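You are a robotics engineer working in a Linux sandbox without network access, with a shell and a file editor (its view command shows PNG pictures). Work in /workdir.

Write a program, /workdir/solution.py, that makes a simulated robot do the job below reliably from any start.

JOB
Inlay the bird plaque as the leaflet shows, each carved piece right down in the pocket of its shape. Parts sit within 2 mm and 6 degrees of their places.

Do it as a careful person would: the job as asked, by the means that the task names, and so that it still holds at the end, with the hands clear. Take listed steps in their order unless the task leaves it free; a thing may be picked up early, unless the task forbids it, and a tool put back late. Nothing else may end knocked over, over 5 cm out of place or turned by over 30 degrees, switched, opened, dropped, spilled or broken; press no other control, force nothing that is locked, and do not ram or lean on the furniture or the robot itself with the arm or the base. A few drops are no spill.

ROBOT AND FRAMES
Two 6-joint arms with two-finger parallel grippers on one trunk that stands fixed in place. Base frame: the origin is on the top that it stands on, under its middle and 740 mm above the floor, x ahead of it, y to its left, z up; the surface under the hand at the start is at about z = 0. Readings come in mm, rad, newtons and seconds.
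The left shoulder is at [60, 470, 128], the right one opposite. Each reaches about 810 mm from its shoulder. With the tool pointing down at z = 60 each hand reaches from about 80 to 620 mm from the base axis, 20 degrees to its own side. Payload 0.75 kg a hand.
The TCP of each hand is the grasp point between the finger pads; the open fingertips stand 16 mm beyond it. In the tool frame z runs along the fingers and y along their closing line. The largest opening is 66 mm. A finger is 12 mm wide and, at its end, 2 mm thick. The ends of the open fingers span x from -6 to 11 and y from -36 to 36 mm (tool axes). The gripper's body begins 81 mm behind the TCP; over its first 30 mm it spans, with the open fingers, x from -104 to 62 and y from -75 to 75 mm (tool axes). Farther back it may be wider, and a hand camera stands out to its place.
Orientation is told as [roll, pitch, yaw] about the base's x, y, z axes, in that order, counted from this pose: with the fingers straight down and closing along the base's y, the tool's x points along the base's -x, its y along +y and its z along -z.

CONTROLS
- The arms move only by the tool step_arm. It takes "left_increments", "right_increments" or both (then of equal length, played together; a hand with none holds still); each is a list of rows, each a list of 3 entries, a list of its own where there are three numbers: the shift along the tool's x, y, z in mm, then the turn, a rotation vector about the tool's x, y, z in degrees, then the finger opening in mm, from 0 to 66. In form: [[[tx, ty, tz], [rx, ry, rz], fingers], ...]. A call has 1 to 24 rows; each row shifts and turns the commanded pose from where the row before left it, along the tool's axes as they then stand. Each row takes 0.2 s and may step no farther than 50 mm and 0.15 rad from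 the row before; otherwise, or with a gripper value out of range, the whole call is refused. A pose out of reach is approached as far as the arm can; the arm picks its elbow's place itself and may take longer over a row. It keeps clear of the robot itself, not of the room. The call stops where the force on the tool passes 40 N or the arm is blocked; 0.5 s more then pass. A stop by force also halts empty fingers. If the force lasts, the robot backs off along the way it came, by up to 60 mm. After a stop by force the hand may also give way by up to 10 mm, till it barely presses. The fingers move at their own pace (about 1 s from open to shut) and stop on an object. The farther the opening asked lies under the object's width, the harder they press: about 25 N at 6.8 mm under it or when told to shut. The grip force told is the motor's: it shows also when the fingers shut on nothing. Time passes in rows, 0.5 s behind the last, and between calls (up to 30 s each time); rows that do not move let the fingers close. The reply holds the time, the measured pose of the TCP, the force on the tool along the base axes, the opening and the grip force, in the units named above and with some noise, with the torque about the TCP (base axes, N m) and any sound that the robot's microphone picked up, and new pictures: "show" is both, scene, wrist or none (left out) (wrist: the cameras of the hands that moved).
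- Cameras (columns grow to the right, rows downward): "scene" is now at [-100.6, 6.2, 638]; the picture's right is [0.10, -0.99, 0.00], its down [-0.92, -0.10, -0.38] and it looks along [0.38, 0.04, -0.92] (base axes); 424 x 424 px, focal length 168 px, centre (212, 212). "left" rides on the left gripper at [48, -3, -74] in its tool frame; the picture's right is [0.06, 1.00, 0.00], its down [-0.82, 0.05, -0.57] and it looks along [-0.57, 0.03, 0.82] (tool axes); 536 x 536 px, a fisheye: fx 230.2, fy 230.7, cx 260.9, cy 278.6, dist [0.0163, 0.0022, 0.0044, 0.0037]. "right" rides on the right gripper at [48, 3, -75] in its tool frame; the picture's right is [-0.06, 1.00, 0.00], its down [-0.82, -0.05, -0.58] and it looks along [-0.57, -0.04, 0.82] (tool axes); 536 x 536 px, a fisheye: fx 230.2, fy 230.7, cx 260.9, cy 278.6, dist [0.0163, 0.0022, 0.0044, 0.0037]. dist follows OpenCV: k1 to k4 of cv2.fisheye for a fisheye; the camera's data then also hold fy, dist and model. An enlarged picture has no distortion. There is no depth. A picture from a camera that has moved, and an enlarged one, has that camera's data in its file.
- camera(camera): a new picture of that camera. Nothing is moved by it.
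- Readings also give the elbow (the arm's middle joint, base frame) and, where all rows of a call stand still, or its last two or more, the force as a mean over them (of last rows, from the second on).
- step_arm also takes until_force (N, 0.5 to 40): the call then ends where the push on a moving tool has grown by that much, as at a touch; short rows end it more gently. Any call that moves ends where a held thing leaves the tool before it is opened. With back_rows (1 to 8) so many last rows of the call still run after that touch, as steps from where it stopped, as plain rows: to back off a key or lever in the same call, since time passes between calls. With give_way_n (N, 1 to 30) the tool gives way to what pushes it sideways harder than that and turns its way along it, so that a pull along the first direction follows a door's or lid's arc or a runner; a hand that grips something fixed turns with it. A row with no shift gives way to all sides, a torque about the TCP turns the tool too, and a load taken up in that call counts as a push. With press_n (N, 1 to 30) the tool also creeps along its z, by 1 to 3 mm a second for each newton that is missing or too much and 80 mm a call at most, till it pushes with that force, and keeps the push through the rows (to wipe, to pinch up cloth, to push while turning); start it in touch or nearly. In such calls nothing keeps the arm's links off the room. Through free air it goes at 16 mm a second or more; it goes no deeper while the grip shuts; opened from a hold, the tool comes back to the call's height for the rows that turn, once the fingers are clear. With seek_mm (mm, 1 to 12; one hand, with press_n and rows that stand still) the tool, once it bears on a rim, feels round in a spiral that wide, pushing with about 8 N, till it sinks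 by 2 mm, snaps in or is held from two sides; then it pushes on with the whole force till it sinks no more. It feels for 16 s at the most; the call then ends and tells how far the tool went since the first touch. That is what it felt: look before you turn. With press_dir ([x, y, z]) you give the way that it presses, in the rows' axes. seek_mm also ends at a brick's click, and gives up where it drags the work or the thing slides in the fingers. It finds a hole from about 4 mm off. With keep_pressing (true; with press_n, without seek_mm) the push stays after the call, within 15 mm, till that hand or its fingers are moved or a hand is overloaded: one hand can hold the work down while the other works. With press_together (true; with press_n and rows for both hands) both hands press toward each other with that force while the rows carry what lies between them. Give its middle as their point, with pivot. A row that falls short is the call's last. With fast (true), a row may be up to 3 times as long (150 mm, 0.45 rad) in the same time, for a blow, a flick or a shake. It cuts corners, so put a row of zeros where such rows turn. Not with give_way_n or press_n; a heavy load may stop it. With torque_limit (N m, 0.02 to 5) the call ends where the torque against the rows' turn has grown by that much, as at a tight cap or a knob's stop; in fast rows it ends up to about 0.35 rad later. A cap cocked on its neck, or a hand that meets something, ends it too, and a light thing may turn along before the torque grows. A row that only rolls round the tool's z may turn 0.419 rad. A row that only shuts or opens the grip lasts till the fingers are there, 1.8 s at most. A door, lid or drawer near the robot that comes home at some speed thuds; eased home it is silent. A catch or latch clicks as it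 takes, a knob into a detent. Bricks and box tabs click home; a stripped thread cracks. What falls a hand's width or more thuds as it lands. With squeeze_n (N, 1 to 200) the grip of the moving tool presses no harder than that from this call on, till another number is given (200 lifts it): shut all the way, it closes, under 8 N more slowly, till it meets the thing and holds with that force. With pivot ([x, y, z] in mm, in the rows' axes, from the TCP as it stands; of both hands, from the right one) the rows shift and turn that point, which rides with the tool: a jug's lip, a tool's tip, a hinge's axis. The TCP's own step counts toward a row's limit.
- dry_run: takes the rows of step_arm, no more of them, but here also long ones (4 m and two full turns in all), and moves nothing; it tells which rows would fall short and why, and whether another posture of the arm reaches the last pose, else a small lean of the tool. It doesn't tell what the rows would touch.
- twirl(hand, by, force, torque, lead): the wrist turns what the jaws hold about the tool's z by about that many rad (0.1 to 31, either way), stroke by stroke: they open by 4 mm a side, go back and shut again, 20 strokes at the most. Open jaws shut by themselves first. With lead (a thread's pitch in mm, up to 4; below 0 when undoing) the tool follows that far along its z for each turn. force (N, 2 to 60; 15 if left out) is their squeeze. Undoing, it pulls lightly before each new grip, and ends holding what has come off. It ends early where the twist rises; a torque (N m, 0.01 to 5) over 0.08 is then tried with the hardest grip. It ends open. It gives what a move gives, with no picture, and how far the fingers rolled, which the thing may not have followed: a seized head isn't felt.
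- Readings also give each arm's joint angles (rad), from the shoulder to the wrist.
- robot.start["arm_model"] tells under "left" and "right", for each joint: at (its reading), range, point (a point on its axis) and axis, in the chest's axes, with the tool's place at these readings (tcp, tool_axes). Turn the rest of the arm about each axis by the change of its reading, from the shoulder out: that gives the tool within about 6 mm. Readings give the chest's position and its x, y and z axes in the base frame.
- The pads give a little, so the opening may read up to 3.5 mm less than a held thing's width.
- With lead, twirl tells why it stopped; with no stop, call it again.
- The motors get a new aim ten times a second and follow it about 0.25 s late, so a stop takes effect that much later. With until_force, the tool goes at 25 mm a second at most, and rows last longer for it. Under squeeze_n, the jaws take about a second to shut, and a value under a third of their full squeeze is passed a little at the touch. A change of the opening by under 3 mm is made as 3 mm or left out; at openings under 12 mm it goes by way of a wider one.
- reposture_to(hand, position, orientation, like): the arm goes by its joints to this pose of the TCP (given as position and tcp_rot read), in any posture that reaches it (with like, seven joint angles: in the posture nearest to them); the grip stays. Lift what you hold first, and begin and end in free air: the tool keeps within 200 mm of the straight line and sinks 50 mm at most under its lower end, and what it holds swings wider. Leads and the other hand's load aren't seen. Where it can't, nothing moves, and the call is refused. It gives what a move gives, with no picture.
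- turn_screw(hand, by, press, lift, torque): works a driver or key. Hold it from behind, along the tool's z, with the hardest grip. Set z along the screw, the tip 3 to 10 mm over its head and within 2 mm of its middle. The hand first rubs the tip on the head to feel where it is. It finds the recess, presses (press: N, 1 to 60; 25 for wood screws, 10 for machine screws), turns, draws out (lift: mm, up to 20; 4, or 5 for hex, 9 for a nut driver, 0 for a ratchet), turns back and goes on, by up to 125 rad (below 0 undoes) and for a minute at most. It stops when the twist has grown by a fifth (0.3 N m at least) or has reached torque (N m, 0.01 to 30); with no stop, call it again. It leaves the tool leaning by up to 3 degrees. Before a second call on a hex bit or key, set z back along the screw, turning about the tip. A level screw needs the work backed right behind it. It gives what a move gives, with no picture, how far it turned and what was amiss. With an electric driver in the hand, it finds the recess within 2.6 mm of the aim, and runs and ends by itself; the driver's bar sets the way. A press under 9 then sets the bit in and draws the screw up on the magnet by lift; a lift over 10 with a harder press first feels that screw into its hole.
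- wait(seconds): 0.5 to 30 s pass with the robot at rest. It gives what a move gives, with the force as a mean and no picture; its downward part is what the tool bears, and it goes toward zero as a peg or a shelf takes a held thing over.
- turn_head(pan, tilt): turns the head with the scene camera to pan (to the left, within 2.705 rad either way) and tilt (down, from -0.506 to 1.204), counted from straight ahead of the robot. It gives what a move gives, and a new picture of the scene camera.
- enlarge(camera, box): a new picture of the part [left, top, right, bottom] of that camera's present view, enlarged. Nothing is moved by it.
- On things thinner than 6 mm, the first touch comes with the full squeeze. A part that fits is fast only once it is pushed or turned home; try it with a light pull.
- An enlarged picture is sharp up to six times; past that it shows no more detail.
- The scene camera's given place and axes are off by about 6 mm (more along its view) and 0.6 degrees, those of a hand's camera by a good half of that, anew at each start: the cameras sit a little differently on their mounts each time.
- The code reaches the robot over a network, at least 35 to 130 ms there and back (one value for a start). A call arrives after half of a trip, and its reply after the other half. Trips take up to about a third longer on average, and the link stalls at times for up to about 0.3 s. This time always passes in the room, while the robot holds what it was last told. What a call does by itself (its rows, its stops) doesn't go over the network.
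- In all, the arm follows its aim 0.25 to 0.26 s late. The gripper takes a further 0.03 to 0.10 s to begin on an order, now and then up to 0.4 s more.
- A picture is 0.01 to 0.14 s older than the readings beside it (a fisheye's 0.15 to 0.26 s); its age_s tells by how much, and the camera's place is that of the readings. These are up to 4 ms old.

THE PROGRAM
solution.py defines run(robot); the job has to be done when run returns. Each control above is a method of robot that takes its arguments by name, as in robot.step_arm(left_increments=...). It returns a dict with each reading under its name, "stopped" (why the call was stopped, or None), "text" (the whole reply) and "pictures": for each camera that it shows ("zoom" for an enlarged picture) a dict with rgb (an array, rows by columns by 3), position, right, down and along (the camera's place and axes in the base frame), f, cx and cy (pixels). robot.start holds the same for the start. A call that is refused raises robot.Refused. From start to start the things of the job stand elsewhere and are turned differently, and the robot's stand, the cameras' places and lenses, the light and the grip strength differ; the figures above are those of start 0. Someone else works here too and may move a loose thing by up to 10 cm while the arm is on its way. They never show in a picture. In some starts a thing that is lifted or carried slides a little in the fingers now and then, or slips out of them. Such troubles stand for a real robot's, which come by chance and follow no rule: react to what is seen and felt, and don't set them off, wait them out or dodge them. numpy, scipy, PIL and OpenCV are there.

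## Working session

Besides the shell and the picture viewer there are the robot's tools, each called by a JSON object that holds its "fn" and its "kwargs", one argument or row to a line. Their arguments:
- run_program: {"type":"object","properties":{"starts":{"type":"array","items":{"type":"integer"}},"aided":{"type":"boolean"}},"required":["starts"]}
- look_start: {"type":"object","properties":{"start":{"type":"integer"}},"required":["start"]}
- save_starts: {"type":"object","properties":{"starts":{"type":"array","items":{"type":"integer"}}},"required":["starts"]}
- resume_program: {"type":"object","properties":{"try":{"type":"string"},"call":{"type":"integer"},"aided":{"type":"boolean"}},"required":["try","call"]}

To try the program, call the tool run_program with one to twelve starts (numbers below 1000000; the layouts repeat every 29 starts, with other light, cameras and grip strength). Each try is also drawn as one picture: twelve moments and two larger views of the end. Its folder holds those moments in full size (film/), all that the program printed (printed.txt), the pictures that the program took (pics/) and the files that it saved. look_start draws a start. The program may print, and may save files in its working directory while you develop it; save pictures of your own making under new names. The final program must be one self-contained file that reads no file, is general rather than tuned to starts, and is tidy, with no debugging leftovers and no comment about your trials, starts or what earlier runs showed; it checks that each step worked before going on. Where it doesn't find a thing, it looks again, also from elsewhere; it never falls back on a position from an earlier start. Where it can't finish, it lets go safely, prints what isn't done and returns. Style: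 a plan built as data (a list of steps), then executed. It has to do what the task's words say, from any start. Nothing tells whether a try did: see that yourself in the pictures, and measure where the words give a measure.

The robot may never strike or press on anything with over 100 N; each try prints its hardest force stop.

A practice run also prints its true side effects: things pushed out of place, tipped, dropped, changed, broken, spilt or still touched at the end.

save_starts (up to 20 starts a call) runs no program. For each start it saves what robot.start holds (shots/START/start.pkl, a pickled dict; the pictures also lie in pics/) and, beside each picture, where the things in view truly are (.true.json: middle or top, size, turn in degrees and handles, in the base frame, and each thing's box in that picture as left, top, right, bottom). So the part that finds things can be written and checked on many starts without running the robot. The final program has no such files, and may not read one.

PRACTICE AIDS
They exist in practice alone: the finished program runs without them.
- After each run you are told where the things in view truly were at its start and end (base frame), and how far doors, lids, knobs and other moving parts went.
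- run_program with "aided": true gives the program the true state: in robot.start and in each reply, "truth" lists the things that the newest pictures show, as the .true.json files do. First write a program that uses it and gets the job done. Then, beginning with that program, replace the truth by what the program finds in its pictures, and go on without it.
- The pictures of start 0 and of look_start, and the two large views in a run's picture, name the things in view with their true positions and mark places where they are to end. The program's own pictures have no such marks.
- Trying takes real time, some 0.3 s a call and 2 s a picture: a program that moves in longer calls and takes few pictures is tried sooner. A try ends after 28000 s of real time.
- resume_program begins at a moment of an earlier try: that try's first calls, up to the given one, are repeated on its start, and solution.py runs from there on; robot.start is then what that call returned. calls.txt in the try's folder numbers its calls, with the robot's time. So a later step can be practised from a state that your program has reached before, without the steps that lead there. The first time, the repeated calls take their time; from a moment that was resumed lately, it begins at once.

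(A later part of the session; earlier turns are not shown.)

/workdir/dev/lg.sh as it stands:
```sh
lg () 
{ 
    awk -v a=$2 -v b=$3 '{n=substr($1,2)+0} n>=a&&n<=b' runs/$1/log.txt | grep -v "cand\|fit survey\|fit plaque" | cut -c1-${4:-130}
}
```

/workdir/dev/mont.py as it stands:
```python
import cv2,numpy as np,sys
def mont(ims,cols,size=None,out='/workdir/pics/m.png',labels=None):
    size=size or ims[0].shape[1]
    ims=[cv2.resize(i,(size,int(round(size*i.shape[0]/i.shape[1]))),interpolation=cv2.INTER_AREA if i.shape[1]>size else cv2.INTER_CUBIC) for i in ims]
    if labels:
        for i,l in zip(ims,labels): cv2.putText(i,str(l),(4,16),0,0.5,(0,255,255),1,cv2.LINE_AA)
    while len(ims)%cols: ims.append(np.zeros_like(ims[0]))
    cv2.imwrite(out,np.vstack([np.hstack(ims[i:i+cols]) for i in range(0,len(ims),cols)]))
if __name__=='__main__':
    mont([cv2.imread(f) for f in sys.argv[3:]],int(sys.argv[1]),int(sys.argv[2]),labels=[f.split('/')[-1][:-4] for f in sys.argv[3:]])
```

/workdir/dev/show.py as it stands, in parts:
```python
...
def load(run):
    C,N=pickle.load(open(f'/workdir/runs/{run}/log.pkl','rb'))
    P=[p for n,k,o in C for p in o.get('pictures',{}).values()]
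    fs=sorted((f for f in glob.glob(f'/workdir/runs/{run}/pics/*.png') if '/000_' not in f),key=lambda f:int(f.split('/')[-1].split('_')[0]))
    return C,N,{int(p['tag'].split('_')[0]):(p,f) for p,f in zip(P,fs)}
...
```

{"fn": "run_program", "kwargs": {
  "starts": [117,118,119,120,121,122,123,124,125,126,127,128]
}}

```text
start 117: the program ran to its end; ended at 648 s after 565 calls; force stops 0; side effects: none; picture: runs/030_start117/film.png
truly, at the start (base frame, mm): walnut plaque middle [359.0, 4.0, 12.0], turned -80.0 degrees; bird body middle [401.0, 350.0, 16.0], turned -102.0 degrees; bird wing middle [411.0, 245.0, 15.0], turned -65.0 degrees; bird tail middle [325.0, 234.0, 16.0], turned -125.0 degrees; branch middle [282.0, 351.0, 15.0], turned -80.0 degrees; long leaf middle [401.0, -187.0, 15.0], turned -90.0 degrees; long leaf middle [400.0, -264.0, 15.0], turned -105.0 degrees; long leaf middle [400.0, -340.0, 15.0], turned -150.0 degrees; short leaf middle [296.0, -188.0, 15.0], turned -120.0 degrees; short leaf middle [296.0, -263.0, 15.0], turned -80.0 degrees; short leaf middle [296.0, -338.0, 15.0], turned -25.0 degrees; berry middle [260.0, 215.0, 15.0], turned -90.0 degrees; leaf tray middle [355.0, -265.0, 8.0], turned -90.0 degrees; bird tray middle [355.0, 305.0, 8.0], turned -90.0 degrees; leaflet middle [600.0, 20.0, 133.0], turned -90.0 degrees; duster middle [321.0, -521.0, 19.0], its own corners [[269.0, -541.0, 7.0], [227.0, -470.0, 1.0], [316.0, -547.0, 44.0], [369.0, -599.0, 1.0]], 21% lying open
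truly, at the end (base frame, mm): walnut plaque middle [359.0, 3.0, 12.0], turned -81.0 degrees; bird body middle [372.0, 14.0, 28.0], turned -81.0 degrees; bird wing middle [364.0, 4.0, 41.0], turned -80.0 degrees; bird tail middle [316.0, -28.0, 28.0], turned -81.0 degrees; branch middle [313.0, 31.0, 27.0], turned -88.0 degrees; long leaf middle [365.0, 73.0, 27.0], turned -65.0 degrees; long leaf middle [328.0, -73.0, 27.0], turned 140.0 degrees; long leaf middle [430.0, -49.0, 27.0], turned -116.0 degrees; short leaf middle [420.0, 81.0, 27.0], turned -47.0 degrees; short leaf middle [378.0, -64.0, 27.0], turned -161.0 degrees; short leaf middle [274.0, 57.0, 27.0], turned 45.0 degrees; berry middle [280.0, 2.0, 27.0], turned 30.0 degrees; bird tray middle [355.0, 305.0, 8.0], turned -90.0 degrees; leaf tray middle [355.0, -265.0, 8.0], turned -90.0 degrees; duster middle [321.0, -521.0, 19.0], its own corners [[269.0, -541.0, 7.0], [227.0, -470.0, 1.0], [316.0, -547.0, 44.0], [369.0, -599.0, 1.0]], 21% lying open; leaflet middle [600.0, 20.0, 133.0], turned -90.0 degrees
#565 Done: every piece is inlaid.

start 118: the program ran to its end; ended at 637 s after 601 calls; force stops 0; side effects: none; picture: runs/030_start118/film.png
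truly, at the start (base frame, mm): walnut plaque middle [351.0, 16.0, 12.0], turned -74.0 degrees; bird body middle [401.0, 350.0, 16.0], turned -102.0 degrees; bird wing middle [411.0, 246.0, 15.0], turned -65.0 degrees; bird tail middle [325.0, 234.0, 16.0], turned -125.0 degrees; branch middle [281.0, 351.0, 15.0], turned -80.0 degrees; long leaf middle [401.0, -187.0, 15.0], turned -90.0 degrees; long leaf middle [400.0, -263.0, 15.0], turned -105.0 degrees; long leaf middle [400.0, -340.0, 15.0], turned -150.0 degrees; short leaf middle [296.0, -188.0, 15.0], turned -120.0 degrees; short leaf middle [296.0, -263.0, 15.0], turned -80.0 degrees; short leaf middle [296.0, -338.0, 15.0], turned -25.0 degrees; berry middle [160.0, 355.0, 9.0], turned 99.0 degrees; berry middle [260.0, 215.0, 15.0], turned -90.0 degrees; leaf tray middle [355.0, -265.0, 8.0], turned -90.0 degrees; bird tray middle [355.0, 305.0, 8.0], turned -90.0 degrees; leaflet middle [600.0, 20.0, 133.0], turned -90.0 degrees
truly, at the end (base frame, mm): walnut plaque middle [349.0, 15.0, 12.0], turned -73.0 degrees; bird body middle [361.0, 27.0, 28.0], turned -73.0 degrees; bird wing middle [355.0, 17.0, 41.0], turned -73.0 degrees; bird tail middle [311.0, -22.0, 28.0], turned -73.0 degrees; branch middle [301.0, 37.0, 27.0], turned -81.0 degrees; long leaf middle [347.0, 85.0, 27.0], turned -59.0 degrees; long leaf middle [427.0, -27.0, 27.0], turned -108.0 degrees; long leaf middle [328.0, -64.0, 27.0], turned 147.0 degrees; short leaf middle [400.0, 100.0, 27.0], turned -39.0 degrees; short leaf middle [377.0, -48.0, 27.0], turned -154.0 degrees; short leaf middle [259.0, 58.0, 27.0], turned 52.0 degrees; berry middle [271.0, 5.0, 27.0], turned 146.0 degrees; berry middle [429.0, 19.0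, 27.0], turned -148.0 degrees; bird tray middle [355.0, 305.0, 8.0], turned -90.0 degrees; leaf tray middle [355.0, -265.0, 8.0], turned -90.0 degrees; duster middle [321.0, -521.0, 19.0], its own corners [[269.0, -541.0, 7.0], [227.0, -470.0, 1.0], [317.0, -547.0, 44.0], [369.0, -599.0, 1.0]], 21% lying open
#601 Done: every piece is inlaid.

start 119: the program ran to its end; ended at 632 s after 544 calls; force stops 0; side effects: none; picture: runs/030_start119/film.png
truly, at the start (base frame, mm): walnut plaque middle [350.0, 6.0, 12.0], turned 86.0 degrees; bird body middle [401.0, 350.0, 16.0], turned -102.0 degrees; bird wing middle [411.0, 245.0, 15.0], turned -65.0 degrees; bird tail middle [325.0, 234.0, 16.0], turned -125.0 degrees; branch middle [282.0, 351.0, 15.0], turned -80.0 degrees; long leaf middle [401.0, -187.0, 15.0], turned -90.0 degrees; long leaf middle [400.0, -264.0, 15.0], turned -105.0 degrees; long leaf middle [400.0, -340.0, 15.0], turned -150.0 degrees; short leaf middle [296.0, -188.0, 15.0], turned -120.0 degrees; short leaf middle [296.0, -263.0, 15.0], turned -80.0 degrees; short leaf middle [296.0, -338.0, 15.0], turned -25.0 degrees; berry middle [127.0, 275.0, 9.0], turned -151.0 degrees; berry middle [260.0, 215.0, 15.0], turned -90.0 degrees; leaf tray middle [355.0, -265.0, 8.0], turned -90.0 degrees; bird tray middle [355.0, 305.0, 8.0], turned -90.0 degrees; leaflet middle [609.0, 37.0, 133.0], turned -90.0 degrees
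truly, at the end (base frame, mm): walnut plaque middle [349.0, 6.0, 12.0], turned 86.0 degrees; bird body middle [334.0, 0.0, 28.0], turned 86.0 degrees; bird wing middle [344.0, 8.0, 41.0], turned 86.0 degrees; bird tail middle [398.0, 27.0, 28.0], turned 86.0 degrees; branch middle [387.0, -31.0, 27.0], turned 79.0 degrees; long leaf middle [326.0, -59.0, 27.0], turned 101.0 degrees; long leaf middle [396.0, 73.0, 27.0], turned -54.0 degrees; long leaf middle [292.0, 73.0, 27.0], turned 51.0 degrees; short leaf middle [272.0, -55.0, 27.0], turned 121.0 degrees; short leaf middle [347.0, 76.0, 27.0], turned 6.0 degrees; short leaf middle [419.0, -65.0, 27.0], turned -148.0 degrees; berry middle [426.0, -11.0, 27.0], turned 86.0 degrees; berry middle [273.0, 32.0, 27.0], turned -109.0 degrees; bird tray middle [355.0, 305.0, 8.0], turned -90.0 degrees; leaf tray middle [355.0, -265.0, 8.0], turned -90.0 degrees; duster middle [321.0, -521.0, 19.0], its own corners [[269.0, -541.0, 7.0], [227.0, -470.0, 1.0], [316.0, -547.0, 44.0], [369.0, -599.0, 1.0]], 21% lying open
#544 Done: every piece is inlaid.

start 120: the program ran to its end; ended at 690 s after 618 calls; force stops 0; side effects: none; picture: runs/030_start120/film.png
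truly, at the start (base frame, mm): walnut plaque middle [361.0, -4.0, 12.0], turned -94.0 degrees; bird body middle [401.0, 350.0, 16.0], turned -102.0 degrees; bird wing middle [411.0, 245.0, 15.0], turned -65.0 degrees; bird tail middle [325.0, 234.0, 16.0], turned -125.0 degrees; branch middle [282.0, 351.0, 15.0], turned -80.0 degrees; long leaf middle [396.0, -194.0, 15.0], turned -92.0 degrees; long leaf middle [393.0, -270.0, 15.0], turned -107.0 degrees; long leaf middle [390.0, -346.0, 15.0], turned -152.0 degrees; short leaf middle [291.0, -191.0, 15.0], turned -122.0 degrees; short leaf middle [289.0, -266.0, 15.0], turned -82.0 degrees; short leaf middle [286.0, -341.0, 15.0], turned -27.0 degrees; berry middle [138.0, 303.0, 9.0], turned -37.0 degrees; berry middle [260.0, 215.0, 15.0], turned -90.0 degrees; bird tray middle [355.0, 305.0, 8.0], turned -90.0 degrees; leaf tray middle [348.0, -270.0, 8.0], turned -92.0 degrees; leaflet middle [615.0, 48.0, 133.0], turned -89.0 degrees
truly, at the end (base frame, mm): walnut plaque middle [361.0, -4.0, 12.0], turned -94.0 degrees; bird body middle [376.0, 3.0, 28.0], turned -94.0 degrees; bird wing middle [367.0, -5.0, 41.0], turned -94.0 degrees; bird tail middle [311.0, -24.0, 28.0], turned -94.0 degrees; branch middle [323.0, 34.0, 27.0], turned -102.0 degrees; long leaf middle [384.0, 62.0, 27.0], turned -79.0 degrees; long leaf middle [313.0, -71.0, 27.0], turned 126.0 degrees; long leaf middle [418.0, -72.0, 27.0], turned -129.0 degrees; short leaf middle [438.0, 56.0, 27.0], turned -60.0 degrees; short leaf middle [363.0, -74.0, 27.0], turned -174.0 degrees; short leaf middle [291.0, 68.0, 27.0], turned 31.0 degrees; berry middle [284.0, 13.0, 27.0], turned 95.0 degrees; berry middle [437.0, -30.0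, 27.0], turned -154.0 degrees; bird tray middle [355.0, 305.0, 8.0], turned -90.0 degrees; leaf tray middle [348.0, -270.0, 8.0], turned -92.0 degrees; duster middle [321.0, -521.0, 19.0], its own corners [[269.0, -541.0, 7.0], [227.0, -470.0, 1.0], [316.0, -547.0, 44.0], [369.0, -599.0, 1.0]], 21% lying open
#48 Looking again: the body does not show between the fingers.
#81 Looking again: the body does not show between the fingers.
#618 Done: every piece is inlaid.

start 121: the program ran to its end; ended at 590 s after 566 calls; force stops 0; side effects: none; picture: runs/030_start121/film.png
truly, at the start (base frame, mm): walnut plaque middle [363.0, 9.0, 12.0], turned -83.0 degrees; bird body middle [401.0, 350.0, 16.0], turned -102.0 degrees; bird wing middle [411.0, 246.0, 15.0], turned -65.0 degrees; bird tail middle [325.0, 234.0, 16.0], turned -125.0 degrees; branch middle [281.0, 351.0, 15.0], turned -80.0 degrees; long leaf middle [401.0, -187.0, 15.0], turned -90.0 degrees; long leaf middle [400.0, -263.0, 15.0], turned -105.0 degrees; long leaf middle [400.0, -340.0, 15.0], turned -150.0 degrees; short leaf middle [296.0, -188.0, 15.0], turned -120.0 degrees; short leaf middle [296.0, -263.0, 15.0], turned -80.0 degrees; short leaf middle [296.0, -338.0, 15.0], turned -25.0 degrees; berry middle [251.0, 257.0, 15.0], turned -61.0 degrees; berry middle [260.0, 215.0, 15.0], turned -90.0 degrees; bird tray middle [355.0, 305.0, 8.0], turned -90.0 degrees; leaf tray middle [355.0, -265.0, 8.0], turned -90.0 degrees; leaflet middle [616.0, 43.0, 133.0], turned -89.0 degrees
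truly, at the end (base frame, mm): walnut plaque middle [363.0, 9.0, 12.0], turned -83.0 degrees; bird body middle [376.0, 18.0, 28.0], turned -83.0 degrees; bird wing middle [368.0, 9.0, 41.0], turned -83.0 degrees; bird tail middle [319.0, -20.0, 28.0], turned -83.0 degrees; branch middle [319.0, 39.0, 27.0], turned -91.0 degrees; long leaf middle [373.0, 79.0, 27.0], turned -68.0 degrees; long leaf middle [330.0, -65.0, 27.0], turned 138.0 degrees; long leaf middle [432.0, -45.0, 27.0], turned -118.0 degrees; short leaf middle [427.0, 83.0, 27.0], turned -47.0 degrees; short leaf middle [379.0, -59.0, 27.0], turned -163.0 degrees; short leaf middle [281.0, 67.0, 27.0], turned 43.0 degrees; berry middle [284.0, 12.0, 27.0], turned -83.0 degrees; bird tray middle [355.0, 305.0, 8.0], turned -90.0 degrees; leaf tray middle [355.0, -265.0, 8.0], turned -90.0 degrees; duster middle [321.0, -521.0, 19.0], its own corners [[269.0, -541.0, 7.0], [227.0, -470.0, 1.0], [317.0, -547.0, 44.0], [369.0, -599.0, 1.0]], 21% lying open; leaflet middle [616.0, 43.0, 133.0], turned -89.0 degrees
#332 Looking again: the short leaf is not where it was.
#566 Done: every piece is inlaid.

start 122: the program ran to its end; ended at 590 s after 551 calls; force stops 0; side effects: none; picture: runs/030_start122/film.png
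truly, at the start (base frame, mm): walnut plaque middle [313.0, 35.0, 12.0], turned -82.0 degrees; bird body middle [401.0, 350.0, 16.0], turned -102.0 degrees; bird wing middle [411.0, 245.0, 15.0], turned -65.0 degrees; bird tail middle [325.0, 234.0, 16.0], turned -125.0 degrees; branch middle [282.0, 351.0, 15.0], turned -80.0 degrees; long leaf middle [401.0, -187.0, 15.0], turned -90.0 degrees; long leaf middle [400.0, -264.0, 15.0], turned -105.0 degrees; long leaf middle [400.0, -340.0, 15.0], turned -150.0 degrees; short leaf middle [296.0, -188.0, 15.0], turned -120.0 degrees; short leaf middle [296.0, -263.0, 15.0], turned -80.0 degrees; short leaf middle [296.0, -338.0, 15.0], turned -25.0 degrees; berry middle [188.0, 335.0, 9.0], turned 67.0 degrees; berry middle [260.0, 215.0, 15.0], turned -90.0 degrees; leaf tray middle [355.0, -265.0, 8.0], turned -90.0 degrees; bird tray middle [355.0, 305.0, 8.0], turned -90.0 degrees; leaflet middle [606.0, 27.0, 133.0], turned -91.0 degrees
truly, at the end (base frame, mm): walnut plaque middle [313.0, 34.0, 12.0], turned -82.0 degrees; bird body middle [327.0, 44.0, 28.0], turned -82.0 degrees; bird wing middle [320.0, 35.0, 41.0], turned -82.0 degrees; bird tail middle [270.0, 4.0, 28.0], turned -82.0 degrees; branch middle [269.0, 63.0, 27.0], turned -90.0 degrees; long leaf middle [323.0, 104.0, 27.0], turned -67.0 degrees; long leaf middle [383.0, -19.0, 27.0], turned -117.0 degrees; long leaf middle [281.0, -41.0, 27.0], turned 138.0 degrees; short leaf middle [376.0, 110.0, 27.0], turned -47.0 degrees; short leaf middle [330.0, -33.0, 27.0], turned -162.0 degrees; short leaf middle [230.0, 90.0, 27.0], turned 43.0 degrees; berry middle [234.0, 35.0, 27.0], turned -178.0 degrees; berry middle [393.0, 26.0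, 27.0], turned -111.0 degrees; bird tray middle [355.0, 305.0, 8.0], turned -90.0 degrees; leaf tray middle [355.0, -265.0, 8.0], turned -90.0 degrees; duster middle [321.0, -521.0, 19.0], its own corners [[269.0, -541.0, 7.0], [227.0, -470.0, 1.0], [316.0, -547.0, 44.0], [369.0, -599.0, 1.0]], 21% lying open
#462 Looking again: the berry is not where it was.
#551 Done: every piece is inlaid.

start 123: the program ran to its end; ended at 660 s after 565 calls; force stops 0; side effects: none; picture: runs/030_start123/film.png
truly, at the start (base frame, mm): walnut plaque middle [364.0, 37.0, 12.0], turned -91.0 degrees; bird body middle [397.0, 355.0, 16.0], turned -101.0 degrees; bird wing middle [409.0, 251.0, 15.0], turned -64.0 degrees; bird tail middle [323.0, 238.0, 16.0], turned -124.0 degrees; branch middle [278.0, 354.0, 15.0], turned -79.0 degrees; long leaf middle [401.0, -187.0, 15.0], turned -90.0 degrees; long leaf middle [400.0, -263.0, 15.0], turned -105.0 degrees; long leaf middle [400.0, -340.0, 15.0], turned -150.0 degrees; short leaf middle [296.0, -188.0, 15.0], turned -120.0 degrees; short leaf middle [296.0, -263.0, 15.0], turned -80.0 degrees; short leaf middle [296.0, -338.0, 15.0], turned -25.0 degrees; berry middle [221.0, 325.0, 15.0], turned -103.0 degrees; berry middle [258.0, 218.0, 15.0], turned -89.0 degrees; leaf tray middle [355.0, -265.0, 8.0], turned -90.0 degrees; bird tray middle [352.0, 310.0, 8.0], turned -89.0 degrees; leaflet middle [615.0, 59.0, 133.0], turned -88.0 degrees
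truly, at the end (base frame, mm): walnut plaque middle [363.0, 38.0, 12.0], turned -91.0 degrees; bird body middle [378.0, 46.0, 28.0], turned -91.0 degrees; bird wing middle [369.0, 38.0, 41.0], turned -91.0 degrees; bird tail middle [315.0, 15.0, 28.0], turned -91.0 degrees; branch middle [324.0, 74.0, 27.0], turned -99.0 degrees; long leaf middle [320.0, -31.0, 27.0], turned 129.0 degrees; long leaf middle [424.0, -26.0, 27.0], turned -125.0 degrees; long leaf middle [383.0, 105.0, 27.0], turned -76.0 degrees; short leaf middle [370.0, -32.0, 27.0], turned -171.0 degrees; short leaf middle [438.0, 103.0, 27.0], turned -56.0 degrees; short leaf middle [291.0, 106.0, 27.0], turned 33.0 degrees; berry middle [285.0, 52.0, 27.0], turned -85.0 degrees; berry middle [441.0, 17.0, 27.0], turned -180.0 degrees; bird tray middle [347.0, 311.0, 8.0], turned -89.0 degrees; leaf tray middle [355.0, -265.0, 8.0], turned -90.0 degrees; duster middle [321.0, -521.0, 19.0], its own corners [[269.0, -541.0, 7.0], [227.0, -470.0, 1.0], [317.0, -547.0, 44.0], [369.0, -599.0, 1.0]], 21% lying open
#481 Looking again: the berry is not where it was.
#565 Done: every piece is inlaid.

start 124: the program ran to its end; ended at 623 s after 571 calls; force stops 0; side effects: none; picture: runs/030_start124/film.png
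truly, at the start (base frame, mm): walnut plaque middle [347.0, 36.0, 12.0], turned 173.0 degrees; bird body middle [401.0, 350.0, 16.0], turned -102.0 degrees; bird wing middle [411.0, 246.0, 15.0], turned -65.0 degrees; bird tail middle [325.0, 234.0, 16.0], turned -125.0 degrees; branch middle [281.0, 351.0, 15.0], turned -80.0 degrees; long leaf middle [401.0, -187.0, 15.0], turned -90.0 degrees; long leaf middle [400.0, -263.0, 15.0], turned -105.0 degrees; long leaf middle [400.0, -340.0, 15.0], turned -150.0 degrees; short leaf middle [296.0, -188.0, 15.0], turned -120.0 degrees; short leaf middle [296.0, -263.0, 15.0], turned -80.0 degrees; short leaf middle [296.0, -338.0, 15.0], turned -25.0 degrees; berry middle [227.0, 351.0, 15.0], turned 4.0 degrees; berry middle [260.0, 215.0, 15.0], turned -90.0 degrees; leaf tray middle [355.0, -265.0, 8.0], turned -90.0 degrees; bird tray middle [355.0, 305.0, 8.0], turned -90.0 degrees; leaflet middle [617.0, 32.0, 133.0], turned -91.0 degrees
truly, at the end (base frame, mm): walnut plaque middle [347.0, 36.0, 12.0], turned 173.0 degrees; bird body middle [352.0, 21.0, 28.0], turned 173.0 degrees; bird wing middle [344.0, 30.0, 41.0], turned 172.0 degrees; bird tail middle [329.0, 86.0, 28.0], turned 173.0 degrees; branch middle [386.0, 71.0, 27.0], turned 165.0 degrees; long leaf middle [283.0, 86.0, 27.0], turned 32.0 degrees; long leaf middle [278.0, -18.0, 27.0], turned 138.0 degrees; long leaf middle [411.0, 9.0, 27.0], turned -172.0 degrees; short leaf middle [403.0, -45.0, 27.0], turned -153.0 degrees; short leaf middle [277.0, 37.0, 27.0], turned 93.0 degrees; short leaf middle [422.0, 101.0, 27.0], turned -62.0 degrees; berry middle [369.0, 112.0, 27.0], turned -61.0 degrees; berry middle [318.0, -39.0,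 27.0], turned -112.0 degrees; bird tray middle [354.0, 305.0, 8.0], turned -90.0 degrees; leaf tray middle [355.0, -265.0, 8.0], turned -90.0 degrees; duster middle [321.0, -521.0, 19.0], its own corners [[269.0, -541.0, 7.0], [227.0, -470.0, 1.0], [317.0, -547.0, 44.0], [369.0, -599.0, 1.0]], 21% lying open
#571 Done: every piece is inlaid.

start 125: the program ran to its end; ended at 643 s after 578 calls; force stops 0; side effects: none; picture: runs/030_start125/film.png
truly, at the start (base frame, mm): walnut plaque middle [361.0, 44.0, 12.0], turned -91.0 degrees; bird body middle [401.0, 350.0, 16.0], turned -102.0 degrees; bird wing middle [411.0, 245.0, 15.0], turned -65.0 degrees; bird tail middle [325.0, 234.0, 16.0], turned -125.0 degrees; branch middle [282.0, 351.0, 15.0], turned -80.0 degrees; long leaf middle [401.0, -187.0, 15.0], turned -90.0 degrees; long leaf middle [400.0, -264.0, 15.0], turned -105.0 degrees; long leaf middle [400.0, -340.0, 15.0], turned -150.0 degrees; short leaf middle [296.0, -188.0, 15.0], turned -120.0 degrees; short leaf middle [296.0, -263.0, 15.0], turned -80.0 degrees; short leaf middle [296.0, -338.0, 15.0], turned -25.0 degrees; berry middle [197.0, 275.0, 9.0], turned -160.0 degrees; berry middle [260.0, 215.0, 15.0], turned -90.0 degrees; leaf tray middle [355.0, -265.0, 8.0], turned -90.0 degrees; bird tray middle [355.0, 305.0, 8.0], turned -90.0 degrees; leaflet middle [612.0, -8.0, 133.0], turned -90.0 degrees
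truly, at the end (base frame, mm): walnut plaque middle [360.0, 43.0, 12.0], turned -92.0 degrees; bird body middle [374.0, 50.0, 28.0], turned -92.0 degrees; bird wing middle [365.0, 42.0, 41.0], turned -92.0 degrees; bird tail middle [311.0, 20.0, 28.0], turned -92.0 degrees; branch middle [320.0, 79.0, 27.0], turned -99.0 degrees; long leaf middle [380.0, 110.0, 27.0], turned -77.0 degrees; long leaf middle [315.0, -26.0, 27.0], turned 128.0 degrees; long leaf middle [420.0, -22.0, 27.0], turned -127.0 degrees; short leaf middle [365.0, -27.0, 27.0], turned -172.0 degrees; short leaf middle [435.0, 107.0, 27.0], turned -56.0 degrees; short leaf middle [287.0, 111.0, 27.0], turned 33.0 degrees; berry middle [282.0, 57.0, 27.0], turned -177.0 degrees; berry middle [437.0, 20.0, 27.0], turned -137.0 degrees; bird tray middle [355.0, 305.0, 8.0], turned -90.0 degrees; leaf tray middle [355.0, -265.0, 8.0], turned -90.0 degrees; duster middle [321.0, -521.0, 19.0], its own corners [[269.0, -541.0, 7.0], [227.0, -470.0, 1.0], [316.0, -547.0, 44.0], [369.0, -599.0, 1.0]], 21% lying open
#578 Done: every piece is inlaid.

start 126: the program ran to its end; ended at 752 s after 651 calls; force stops 0; side effects: none; picture: runs/030_start126/film.png
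truly, at the start (base frame, mm): walnut plaque middle [295.0, 16.0, 12.0], turned 23.0 degrees; bird body middle [401.0, 350.0, 16.0], turned -102.0 degrees; bird wing middle [411.0, 246.0, 15.0], turned -65.0 degrees; bird tail middle [325.0, 234.0, 16.0], turned -125.0 degrees; branch middle [281.0, 351.0, 15.0], turned -80.0 degrees; long leaf middle [401.0, -187.0, 15.0], turned -90.0 degrees; long leaf middle [400.0, -263.0, 15.0], turned -105.0 degrees; long leaf middle [400.0, -340.0, 15.0], turned -150.0 degrees; short leaf middle [296.0, -188.0, 15.0], turned -120.0 degrees; short leaf middle [296.0, -263.0, 15.0], turned -80.0 degrees; short leaf middle [296.0, -338.0, 15.0], turned -25.0 degrees; berry middle [237.0, 352.0, 15.0], turned 146.0 degrees; berry middle [260.0, 215.0, 15.0], turned -90.0 degrees; leaf tray middle [355.0, -265.0, 8.0], turned -90.0 degrees; bird tray middle [355.0, 305.0, 8.0], turned -90.0 degrees; leaflet middle [607.0, 29.0, 133.0], turned -91.0 degrees
truly, at the end (base frame, mm): walnut plaque middle [295.0, 16.0, 12.0], turned 23.0 degrees; bird body middle [282.0, 27.0, 28.0], turned 23.0 degrees; bird wing middle [292.0, 22.0, 41.0], turned 23.0 degrees; bird tail middle [336.0, -17.0, 28.0], turned 24.0 degrees; branch middle [278.0, -34.0, 27.0], turned 15.0 degrees; long leaf middle [328.0, 98.0, 27.0], turned -12.0 degrees; long leaf middle [226.0, 6.0, 27.0], turned 38.0 degrees; long leaf middle [376.0, 4.0, 27.0], turned -117.0 degrees; short leaf middle [355.0, 50.0, 27.0], turned -57.0 degrees; short leaf middle [205.0, 57.0, 27.0], turned 58.0 degrees; short leaf middle [263.0, -78.0, 27.0], turned 148.0 degrees; berry middle [314.0, -60.0, 27.0], turned -116.0 degrees; berry middle [283.0, 95.0, 27.0],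 turned -96.0 degrees; bird tray middle [355.0, 305.0, 8.0], turned -90.0 degrees; leaf tray middle [355.0, -265.0, 8.0], turned -90.0 degrees; duster middle [321.0, -521.0, 19.0], its own corners [[269.0, -541.0, 7.0], [227.0, -470.0, 1.0], [317.0, -547.0, 44.0], [369.0, -599.0, 1.0]], 21% lying open
#54 The left hand fell short: stopped in row 4 (left hand): the held thing left the tool; the commanded pose is now the measured one.
#54 Looking again: the hand was stopped with the body.
#76 The left hand fell short: stopped in row 5 (left hand): the held thing left the tool; the commanded pose is now the measured one.
#76 Looking again: the hand was stopped with the body.
#651 Done: every piece is inlaid.

start 127: the program ran to its end; ended at 534 s after 479 calls; force stops 0; side effects: none; picture: runs/030_start127/film.png
truly, at the start (base frame, mm): walnut plaque middle [281.0, 27.0, 12.0], turned -95.0 degrees; bird body middle [401.0, 350.0, 16.0], turned -102.0 degrees; bird wing middle [411.0, 245.0, 15.0], turned -65.0 degrees; bird tail middle [325.0, 234.0, 16.0], turned -125.0 degrees; branch middle [282.0, 351.0, 15.0], turned -80.0 degrees; long leaf middle [401.0, -187.0, 15.0], turned -90.0 degrees; long leaf middle [400.0, -264.0, 15.0], turned -105.0 degrees; long leaf middle [400.0, -340.0, 15.0], turned -150.0 degrees; short leaf middle [296.0, -188.0, 15.0], turned -120.0 degrees; short leaf middle [296.0, -263.0, 15.0], turned -80.0 degrees; short leaf middle [296.0, -338.0, 15.0], turned -25.0 degrees; berry middle [161.0, 271.0, 9.0], turned -16.0 degrees; berry middle [260.0, 215.0, 15.0], turned -90.0 degrees; leaf tray middle [355.0, -265.0, 8.0], turned -90.0 degrees; bird tray middle [355.0, 305.0, 8.0], turned -90.0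 degrees; leaflet middle [612.0, 13.0, 133.0], turned -93.0 degrees
truly, at the end (base frame, mm): walnut plaque middle [281.0, 27.0, 12.0], turned -95.0 degrees; bird body middle [297.0, 34.0, 28.0], turned -95.0 degrees; bird wing middle [287.0, 27.0, 41.0], turned -95.0 degrees; bird tail middle [231.0, 8.0, 28.0], turned -96.0 degrees; branch middle [244.0, 66.0, 27.0], turned -104.0 degrees; long leaf middle [337.0, -41.0, 27.0], turned -130.0 degrees; long leaf middle [306.0, 93.0, 27.0], turned -80.0 degrees; long leaf middle [233.0, -38.0, 27.0], turned 124.0 degrees; short leaf middle [360.0, 87.0, 27.0], turned -61.0 degrees; short leaf middle [282.0, -42.0, 27.0], turned -176.0 degrees; short leaf middle [214.0, 101.0, 27.0], turned 30.0 degrees; berry middle [205.0, 47.0, 27.0], turned -21.0 degrees; berry middle [357.0, 0.0, 27.0], turned -96.0 degrees; bird tray middle [355.0, 305.0, 8.0], turned -90.0 degrees; leaf tray middle [355.0, -265.0, 8.0], turned -90.0 degrees; duster middle [321.0, -521.0, 19.0], its own corners [[269.0, -541.0, 7.0], [227.0, -470.0, 1.0], [316.0, -547.0, 44.0], [369.0, -599.0, 1.0]], 21% lying open
#479 Done: every piece is inlaid.

start 128: the program ran to its end; ended at 629 s after 545 calls; force stops 0; side effects: none; picture: runs/030_start128/film.png
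truly, at the start (base frame, mm): walnut plaque middle [348.0, 20.0, 12.0], turned -86.0 degrees; bird body middle [401.0, 350.0, 16.0], turned -102.0 degrees; bird wing middle [411.0, 245.0, 15.0], turned -65.0 degrees; bird tail middle [325.0, 234.0, 16.0], turned -125.0 degrees; branch middle [282.0, 351.0, 15.0], turned -80.0 degrees; long leaf middle [401.0, -187.0, 15.0], turned -90.0 degrees; long leaf middle [400.0, -264.0, 15.0], turned -105.0 degrees; long leaf middle [400.0, -340.0, 15.0], turned -150.0 degrees; short leaf middle [296.0, -188.0, 15.0], turned -120.0 degrees; short leaf middle [296.0, -263.0, 15.0], turned -80.0 degrees; short leaf middle [296.0, -338.0, 15.0], turned -25.0 degrees; berry middle [225.0, 327.0, 15.0], turned -112.0 degrees; berry middle [260.0, 215.0, 15.0], turned -90.0 degrees; leaf tray middle [355.0, -265.0, 8.0], turned -90.0 degrees; bird tray middle [355.0, 305.0, 8.0], turned -90.0 degrees; leaflet middle [607.0, 28.0, 133.0], turned -91.0 degrees
truly, at the end (base frame, mm): walnut plaque middle [348.0, 20.0, 12.0], turned -86.0 degrees; bird body middle [362.0, 29.0, 28.0], turned -86.0 degrees; bird wing middle [355.0, 20.0, 41.0], turned -87.0 degrees; bird tail middle [302.0, -8.0, 28.0], turned -86.0 degrees; branch middle [306.0, 53.0, 27.0], turned -94.0 degrees; long leaf middle [362.0, 88.0, 27.0], turned -71.0 degrees; long leaf middle [415.0, -39.0, 27.0], turned -122.0 degrees; long leaf middle [309.0, -53.0, 27.0], turned 134.0 degrees; short leaf middle [417.0, 90.0, 27.0], turned -52.0 degrees; short leaf middle [360.0, -48.0, 27.0], turned -166.0 degrees; short leaf middle [270.0, 82.0, 27.0], turned 39.0 degrees; berry middle [270.0, 27.0, 27.0], turned 107.0 degrees; berry middle [427.0, 4.0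, 27.0], turned -133.0 degrees; bird tray middle [355.0, 305.0, 8.0], turned -90.0 degrees; leaf tray middle [355.0, -265.0, 8.0], turned -90.0 degrees; duster middle [321.0, -521.0, 19.0], its own corners [[269.0, -541.0, 7.0], [227.0, -470.0, 1.0], [316.0, -547.0, 44.0], [369.0, -599.0, 1.0]], 21% lying open
#545 Done: every piece is inlaid.
```

```bash
cd /workdir && cat > dev/ends.py <<'E'
import glob, sys, cv2, numpy as np
run=sys.argv[1]; ims=[]
for d in sorted(glob.glob(f'/workdir/runs/{run}_start*'),key=lambda d:int(d.split('start')[-1])):
    f=sorted(glob.glob(d+'/pics/*_zoom.png'),key=lambda p:int(p.split('/')[-1].split('_')[0]))[-1]
    im=cv2.resize(cv2.imread(f),(380,380),interpolation=cv2.INTER_AREA); cv2.putText(im,d.split('start')[-1],(5,20),0,0.7,(0,255,255),2); ims.append(im)
ims+=[np.zeros_like(ims[0])]*(-len(ims)%4)
cv2.imwrite('/workdir/pics/ends.png',np.vstack([np.hstack(ims[i:i+4]) for i in range(0,len(ims),4)]))
E
python3 dev/ends.py 030; . dev/lg.sh; lg 030_start120 25 135 140 | grep -v "lower\|survey"; echo; lg 030_start126 30 130 150 | grep -v "lower\|survey"
```

```text
#25 calibrate right 0.93 [-0.9  2.8 -1.2]
#27 offsets right [ 0.5  0.1 -0.  -0.5 -1.8 -1.1] [-2.   7.4] [-0.0, 0.1, 0.1, 0.1, -0.1, -0.1]
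#29 offsets right [ 0.4  0.1 -0.1 -0.5 -2.  -1.2] [-3.2  6.1] [-0.6, 0.5, 0.1, 0.2, 0.5, 0.0, 0.5, 0.5, 0.0, 0.7, -0.2, -0.1]
#31 offsets right [ 0.5  0.2 -0.1 -0.3 -1.9 -1.2] [-2.4  5.6] [-0.6, 0.6, 0.0, 0.5, 0.3, 0.0, 0.5, 0.4, -0.1, 1.0, 0.2, -0.0, 0.1, -0.1, 0.2
#33 offsets right [ 0.4  0.2 -0.2 -0.3 -1.9 -1.3] [-3.  6.] [-0.5, 0.5, 0.1, 0.5, 0.3, 0.0, 0.5, 0.5, -0.1, 0.9, 0.1, -0.0, 0.2, -0.3, 0.3, 
#33 ===== body
#33  grip left 1.4 10 width 44 at [401. 353.   6.] body 0
#37   fit search body 037_zoom 0.86 191
#37   rests 0 -> 0 [0.86, 0.4, 0, 0, 0, 0, 0, 0, 0, 0, 0] tilt 0
#37   seen body [-3.36 0.06 0.49 | -0.1 -0.2 -0.3]
#40   fit refit body 040_zoom 0.96 247
#40   over grip [0.41 -0.72 0.28 | -0.1 0.0 0.4]
#43   at grip [0.07 0.51 0.51 | -0.1 0.2 -0.2]
#46   fit refit body 046_zoom 0.97 249
#46   held body 0.97 moved [0.06 0.15 -0.05 | 0.8 0.6 -0.6] width 43.0 43.8
#48   fit refit body 048_zoom 0.37 90
#48 Looking again: the body does not show between the fingers.
#56   set down [-1.04 -0.24 0.25 | 0.2 -0.4 -0.0]
#66  grip left 1.4 10 width 44 at [393. 351.   6.] body 0
#68   fit search body 068_zoom 0.90 200
#68   rests 0 -> 0 [0.9, 0.38, 0, 0, 0, 0, 0, 0, 0, 0, 0] tilt 0
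#68   seen body [-3.51 0.11 0.31 | -0.2 0.0 -0.2]
#71   fit refit body 071_zoom 0.94 243
#71   over grip [-0.13 -0.14 -0.91 | -0.1 -0.2 0.2]
#76   at grip [-0.17 -0.45 -0.04 | 0.1 -0.0 -0.1]
#79   fit refit body 079_zoom 0.96 242
#79   held body 0.96 moved [-0.18 -0.18 0.42 | 0.1 0.6 1.5] width 42.8 43.8
#81   fit refit body 081_zoom 0.30 83
#81 Looking again: the body does not show between the fingers.
#91   set down [-1.30 -0.50 -0.76 | 0.2 -0.5 0.1]
#100  grip left 1.4 10 width 44 at [383. 347.   6.] body 0
#102   fit search body 102_zoom 0.96 217
#102   rests 0 -> 0 [0.96, 0.38, 0, 0, 0, 0, 0, 0, 0, 0, 0] tilt 1
#102   seen body [-3.33 0.26 0.02 | -0.2 0.9 -0.4]
#105   fit refit body 105_zoom 0.96 249
#105   over grip [0.91 -0.58 -0.33 | 0.1 -0.1 0.3]
#108   at grip [-0.51 -0.18 0.29 | 0.1 0.1 -0.1]
#111   fit refit body 111_zoom 0.97 243
#111   held body 0.97 moved [0.16 -0.03 -0.12 | 0.4 0.1 -0.4] width 43.0 43.8
#113   fit refit body 113_zoom 0.96 238
#113   held body 0.96 moved [-0.00 -0.07 0.07 | -0.1 0.1 0.0] width 43.0 43.8
#114   plaque seen [0.72 -0.68 0.01 | -0.4 -0.2 -0.1]
#120   fit refit body 120_zoom 0.98 245
#120   held body 0.98 moved [0.01 0.03 0.01 | 0.1 0.0 -0.0] width 43.0 43.8

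#31 offsets right [-0.  -0.1 -0.1  0.4 -0.5  0.3] [-0.4  3.9] [-0.1, -0.0, -0.2, 0.4, 0.3, 0.2, -0.5, 0.3, 0.4, 0.5, -0.2, 0.0, -0.6, -0.1, -0.2, -0.0
#33 offsets right [-0.  -0.1 -0.1  0.4 -0.5  0.2] [-0.6  4. ] [-0.1, -0.0, -0.1, 0.4, 0.3, 0.2, -0.6, 0.4, 0.4, 0.5, -0.2, 0.0, -0.5, -0.1, -0.2, -0.1
#33 ===== body
#33  grip left 0.5 0 width 44 at [399. 352.   6.] body 0
#38   fit search body 038_zoom 1.00 208
#38   rests 0 -> 0 [1.0, 0.42, 0, 0, 0, 0, 0, 0, 0, 0, 0] tilt 0
#38   seen body [-2.67 1.51 1.00 | 0.3 -0.3 -0.1]
#41   fit refit body 041_zoom 0.97 222
#41   over grip [-0.56 -0.09 -0.08 | -0.0 0.0 0.6]
#47   at grip [-0.86 0.32 -0.79 | 0.0 -0.1 0.0]
#50   fit refit body 050_zoom 0.97 214
#50   held body 0.97 moved [0.30 -0.07 -0.29 | 0.5 -0.0 0.3] width 42.9 43.8
#52   fit refit body 052_zoom 1.00 219
#52   held body 1.0 moved [-0.06 0.01 -0.03 | -0.0 -0.0 -0.1] width 42.9 43.8
#53   plaque seen [-0.19 -0.10 0.37 | 0.1 -0.1 0.1]
#54 The left hand fell short: stopped in row 4 (left hand): the held thing left the tool; the commanded pose is now the measured one.
#54 Looking again: the hand was stopped with the body.
#59  grip left 0.0 0 width 44 at [288.  27.  24.] body 0
#61   fit search body 061_zoom 0.94 193
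#61   rests 0 -> 0 [0.94, 0.42, 0, 0, 0, 0, 0, 0, 0, 0, 0] tilt 0
#61   seen body [0.19 -0.08 0.88 | 0.3 -0.0 1.3]
#65   fit refit body 065_zoom 1.00 226
#65   over grip [1.29 -0.82 0.22 | -0.2 0.1 0.1]
#72   at grip [-0.66 0.02 0.06 | 0.3 0.0 -0.3]
#75   fit refit body 075_zoom 1.00 216
#75   held body 1.0 moved [0.79 -0.96 0.46 | -0.3 -0.4 -0.4] width 42.9 43.8
#76 The left hand fell short: stopped in row 5 (left hand): the held thing left the tool; the commanded pose is now the measured one.
#76 Looking again: the hand was stopped with the body.
#81  grip left 0.0 0 width 44 at [286.  26.  24.] body 0
#83   fit search body 083_zoom 0.95 195
#83   rests 0 -> 0 [0.95, 0.41, 0, 0, 0, 0, 0, 0, 0, 0, 0] tilt 1
#83   seen body [0.77 -0.23 0.76 | 0.3 -1.1 2.1]
#86   fit refit body 086_zoom 0.99 225
#86   over grip [-0.42 0.63 1.08 | -0.1 0.0 0.0]
#92   at grip [-0.32 0.96 1.09 | -0.2 -0.0 0.1]
#95   fit refit body 095_zoom 1.00 217
#95   held body 1.0 moved [-0.25 0.44 0.93 | -0.1 0.1 0.8] width 42.9 43.8
#97   fit refit body 097_zoom 0.99 216
#97   held body 0.99 moved [-0.01 0.02 0.03 | 0.0 0.0 0.0] width 42.9 43.8
#98   plaque seen [0.09 -0.01 0.18 | 0.1 -0.1 -0.0]
#105   fit refit body 105_zoom 0.99 216
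#105   held body 0.99 moved [0.01 -0.01 -0.01 | -0.0 0.0 -0.0] width 42.9 43.8
#121   fit refit body 121_zoom 1.00 211
#121 RESULT body [0.20 0.47 -0.14 | -0.1 0.1 -0.0] 1.0 t 160.6
#121 ===== wing
#121  grip left -0.1 0 width 25 at [409. 248.   6.] wing 0
#123   fit search wing 123_zoom 0.94 126
#123   rests 0 -> 0 [0.94, 0.42, 0, 0, 0, 0, 0, 0, 0, 0, 0, 0, 0, 0] tilt 1
#123   seen wing [-0.68 2.24 0.78 | -1.0 -0.3 0.5]
#126   fit refit wing 126_zoom 0.91 128
#126   over grip [-0.27 0.11 0.07 | -0.0 -0.1 0.2]
#128   at grip [-0.13 -0.09 0.35 | 0.2 -0.2 -0.2]
```

View /workdir/pics/ends.png

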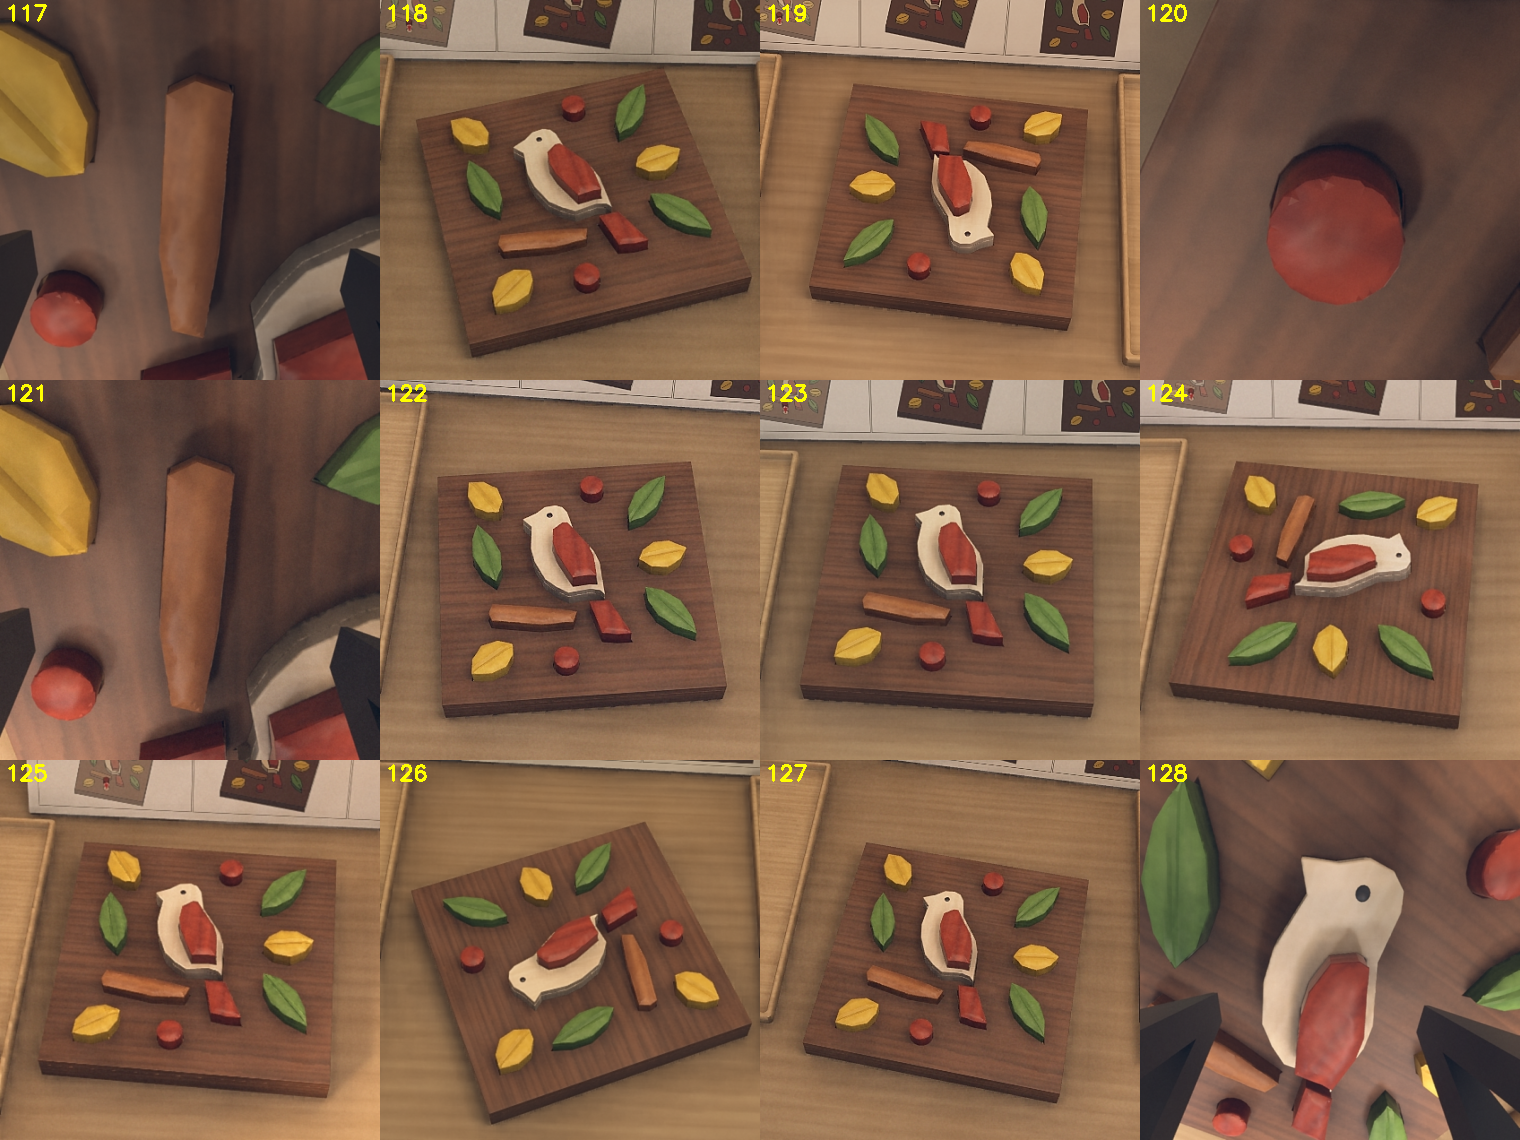

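```bash
cd /workdir && cat > dev/ends.py <<'E'
import glob, sys, json, cv2, numpy as np
run=sys.argv[1]; only=sys.argv[2:]; ims=[]
for d in sorted(glob.glob(f'/workdir/runs/{run}_start*'),key=lambda d:int(d.split('start')[-1])):
    if only and d.split('start')[-1] not in only: continue
    for f in sorted(glob.glob(d+'/pics/*_zoom.png'),key=lambda p:-int(p.split('/')[-1].split('_')[0])):
        if json.load(open(f[:-4]+'.json'))['position'][2]>550: break
    im=cv2.resize(cv2.imread(f),(380,380),interpolation=cv2.INTER_AREA); cv2.putText(im,d.split('start')[-1],(5,20),0,0.7,(0,255,255),2); ims.append(im)
ims+=[np.zeros_like(ims[0])]*(-len(ims)%4)
cv2.imwrite('/workdir/pics/ends.png',np.vstack([np.hstack(ims[i:i+4]) for i in range(0,len(ims),4)]))
E
python3 dev/ends.py 030 117 120 121 128; python3 dev/show.py 4 380 030_start120 46 48 79 81; python3 - <<'E'
import cv2,numpy as np
a=cv2.imread('/workdir/pics/ends.png'); b=cv2.imread('/workdir/pics/m.png')
cv2.imwrite('/workdir/pics/m2.png',np.vstack([a,b[:,:a.shape[1]]]))
E
```

```text
(no output)
```

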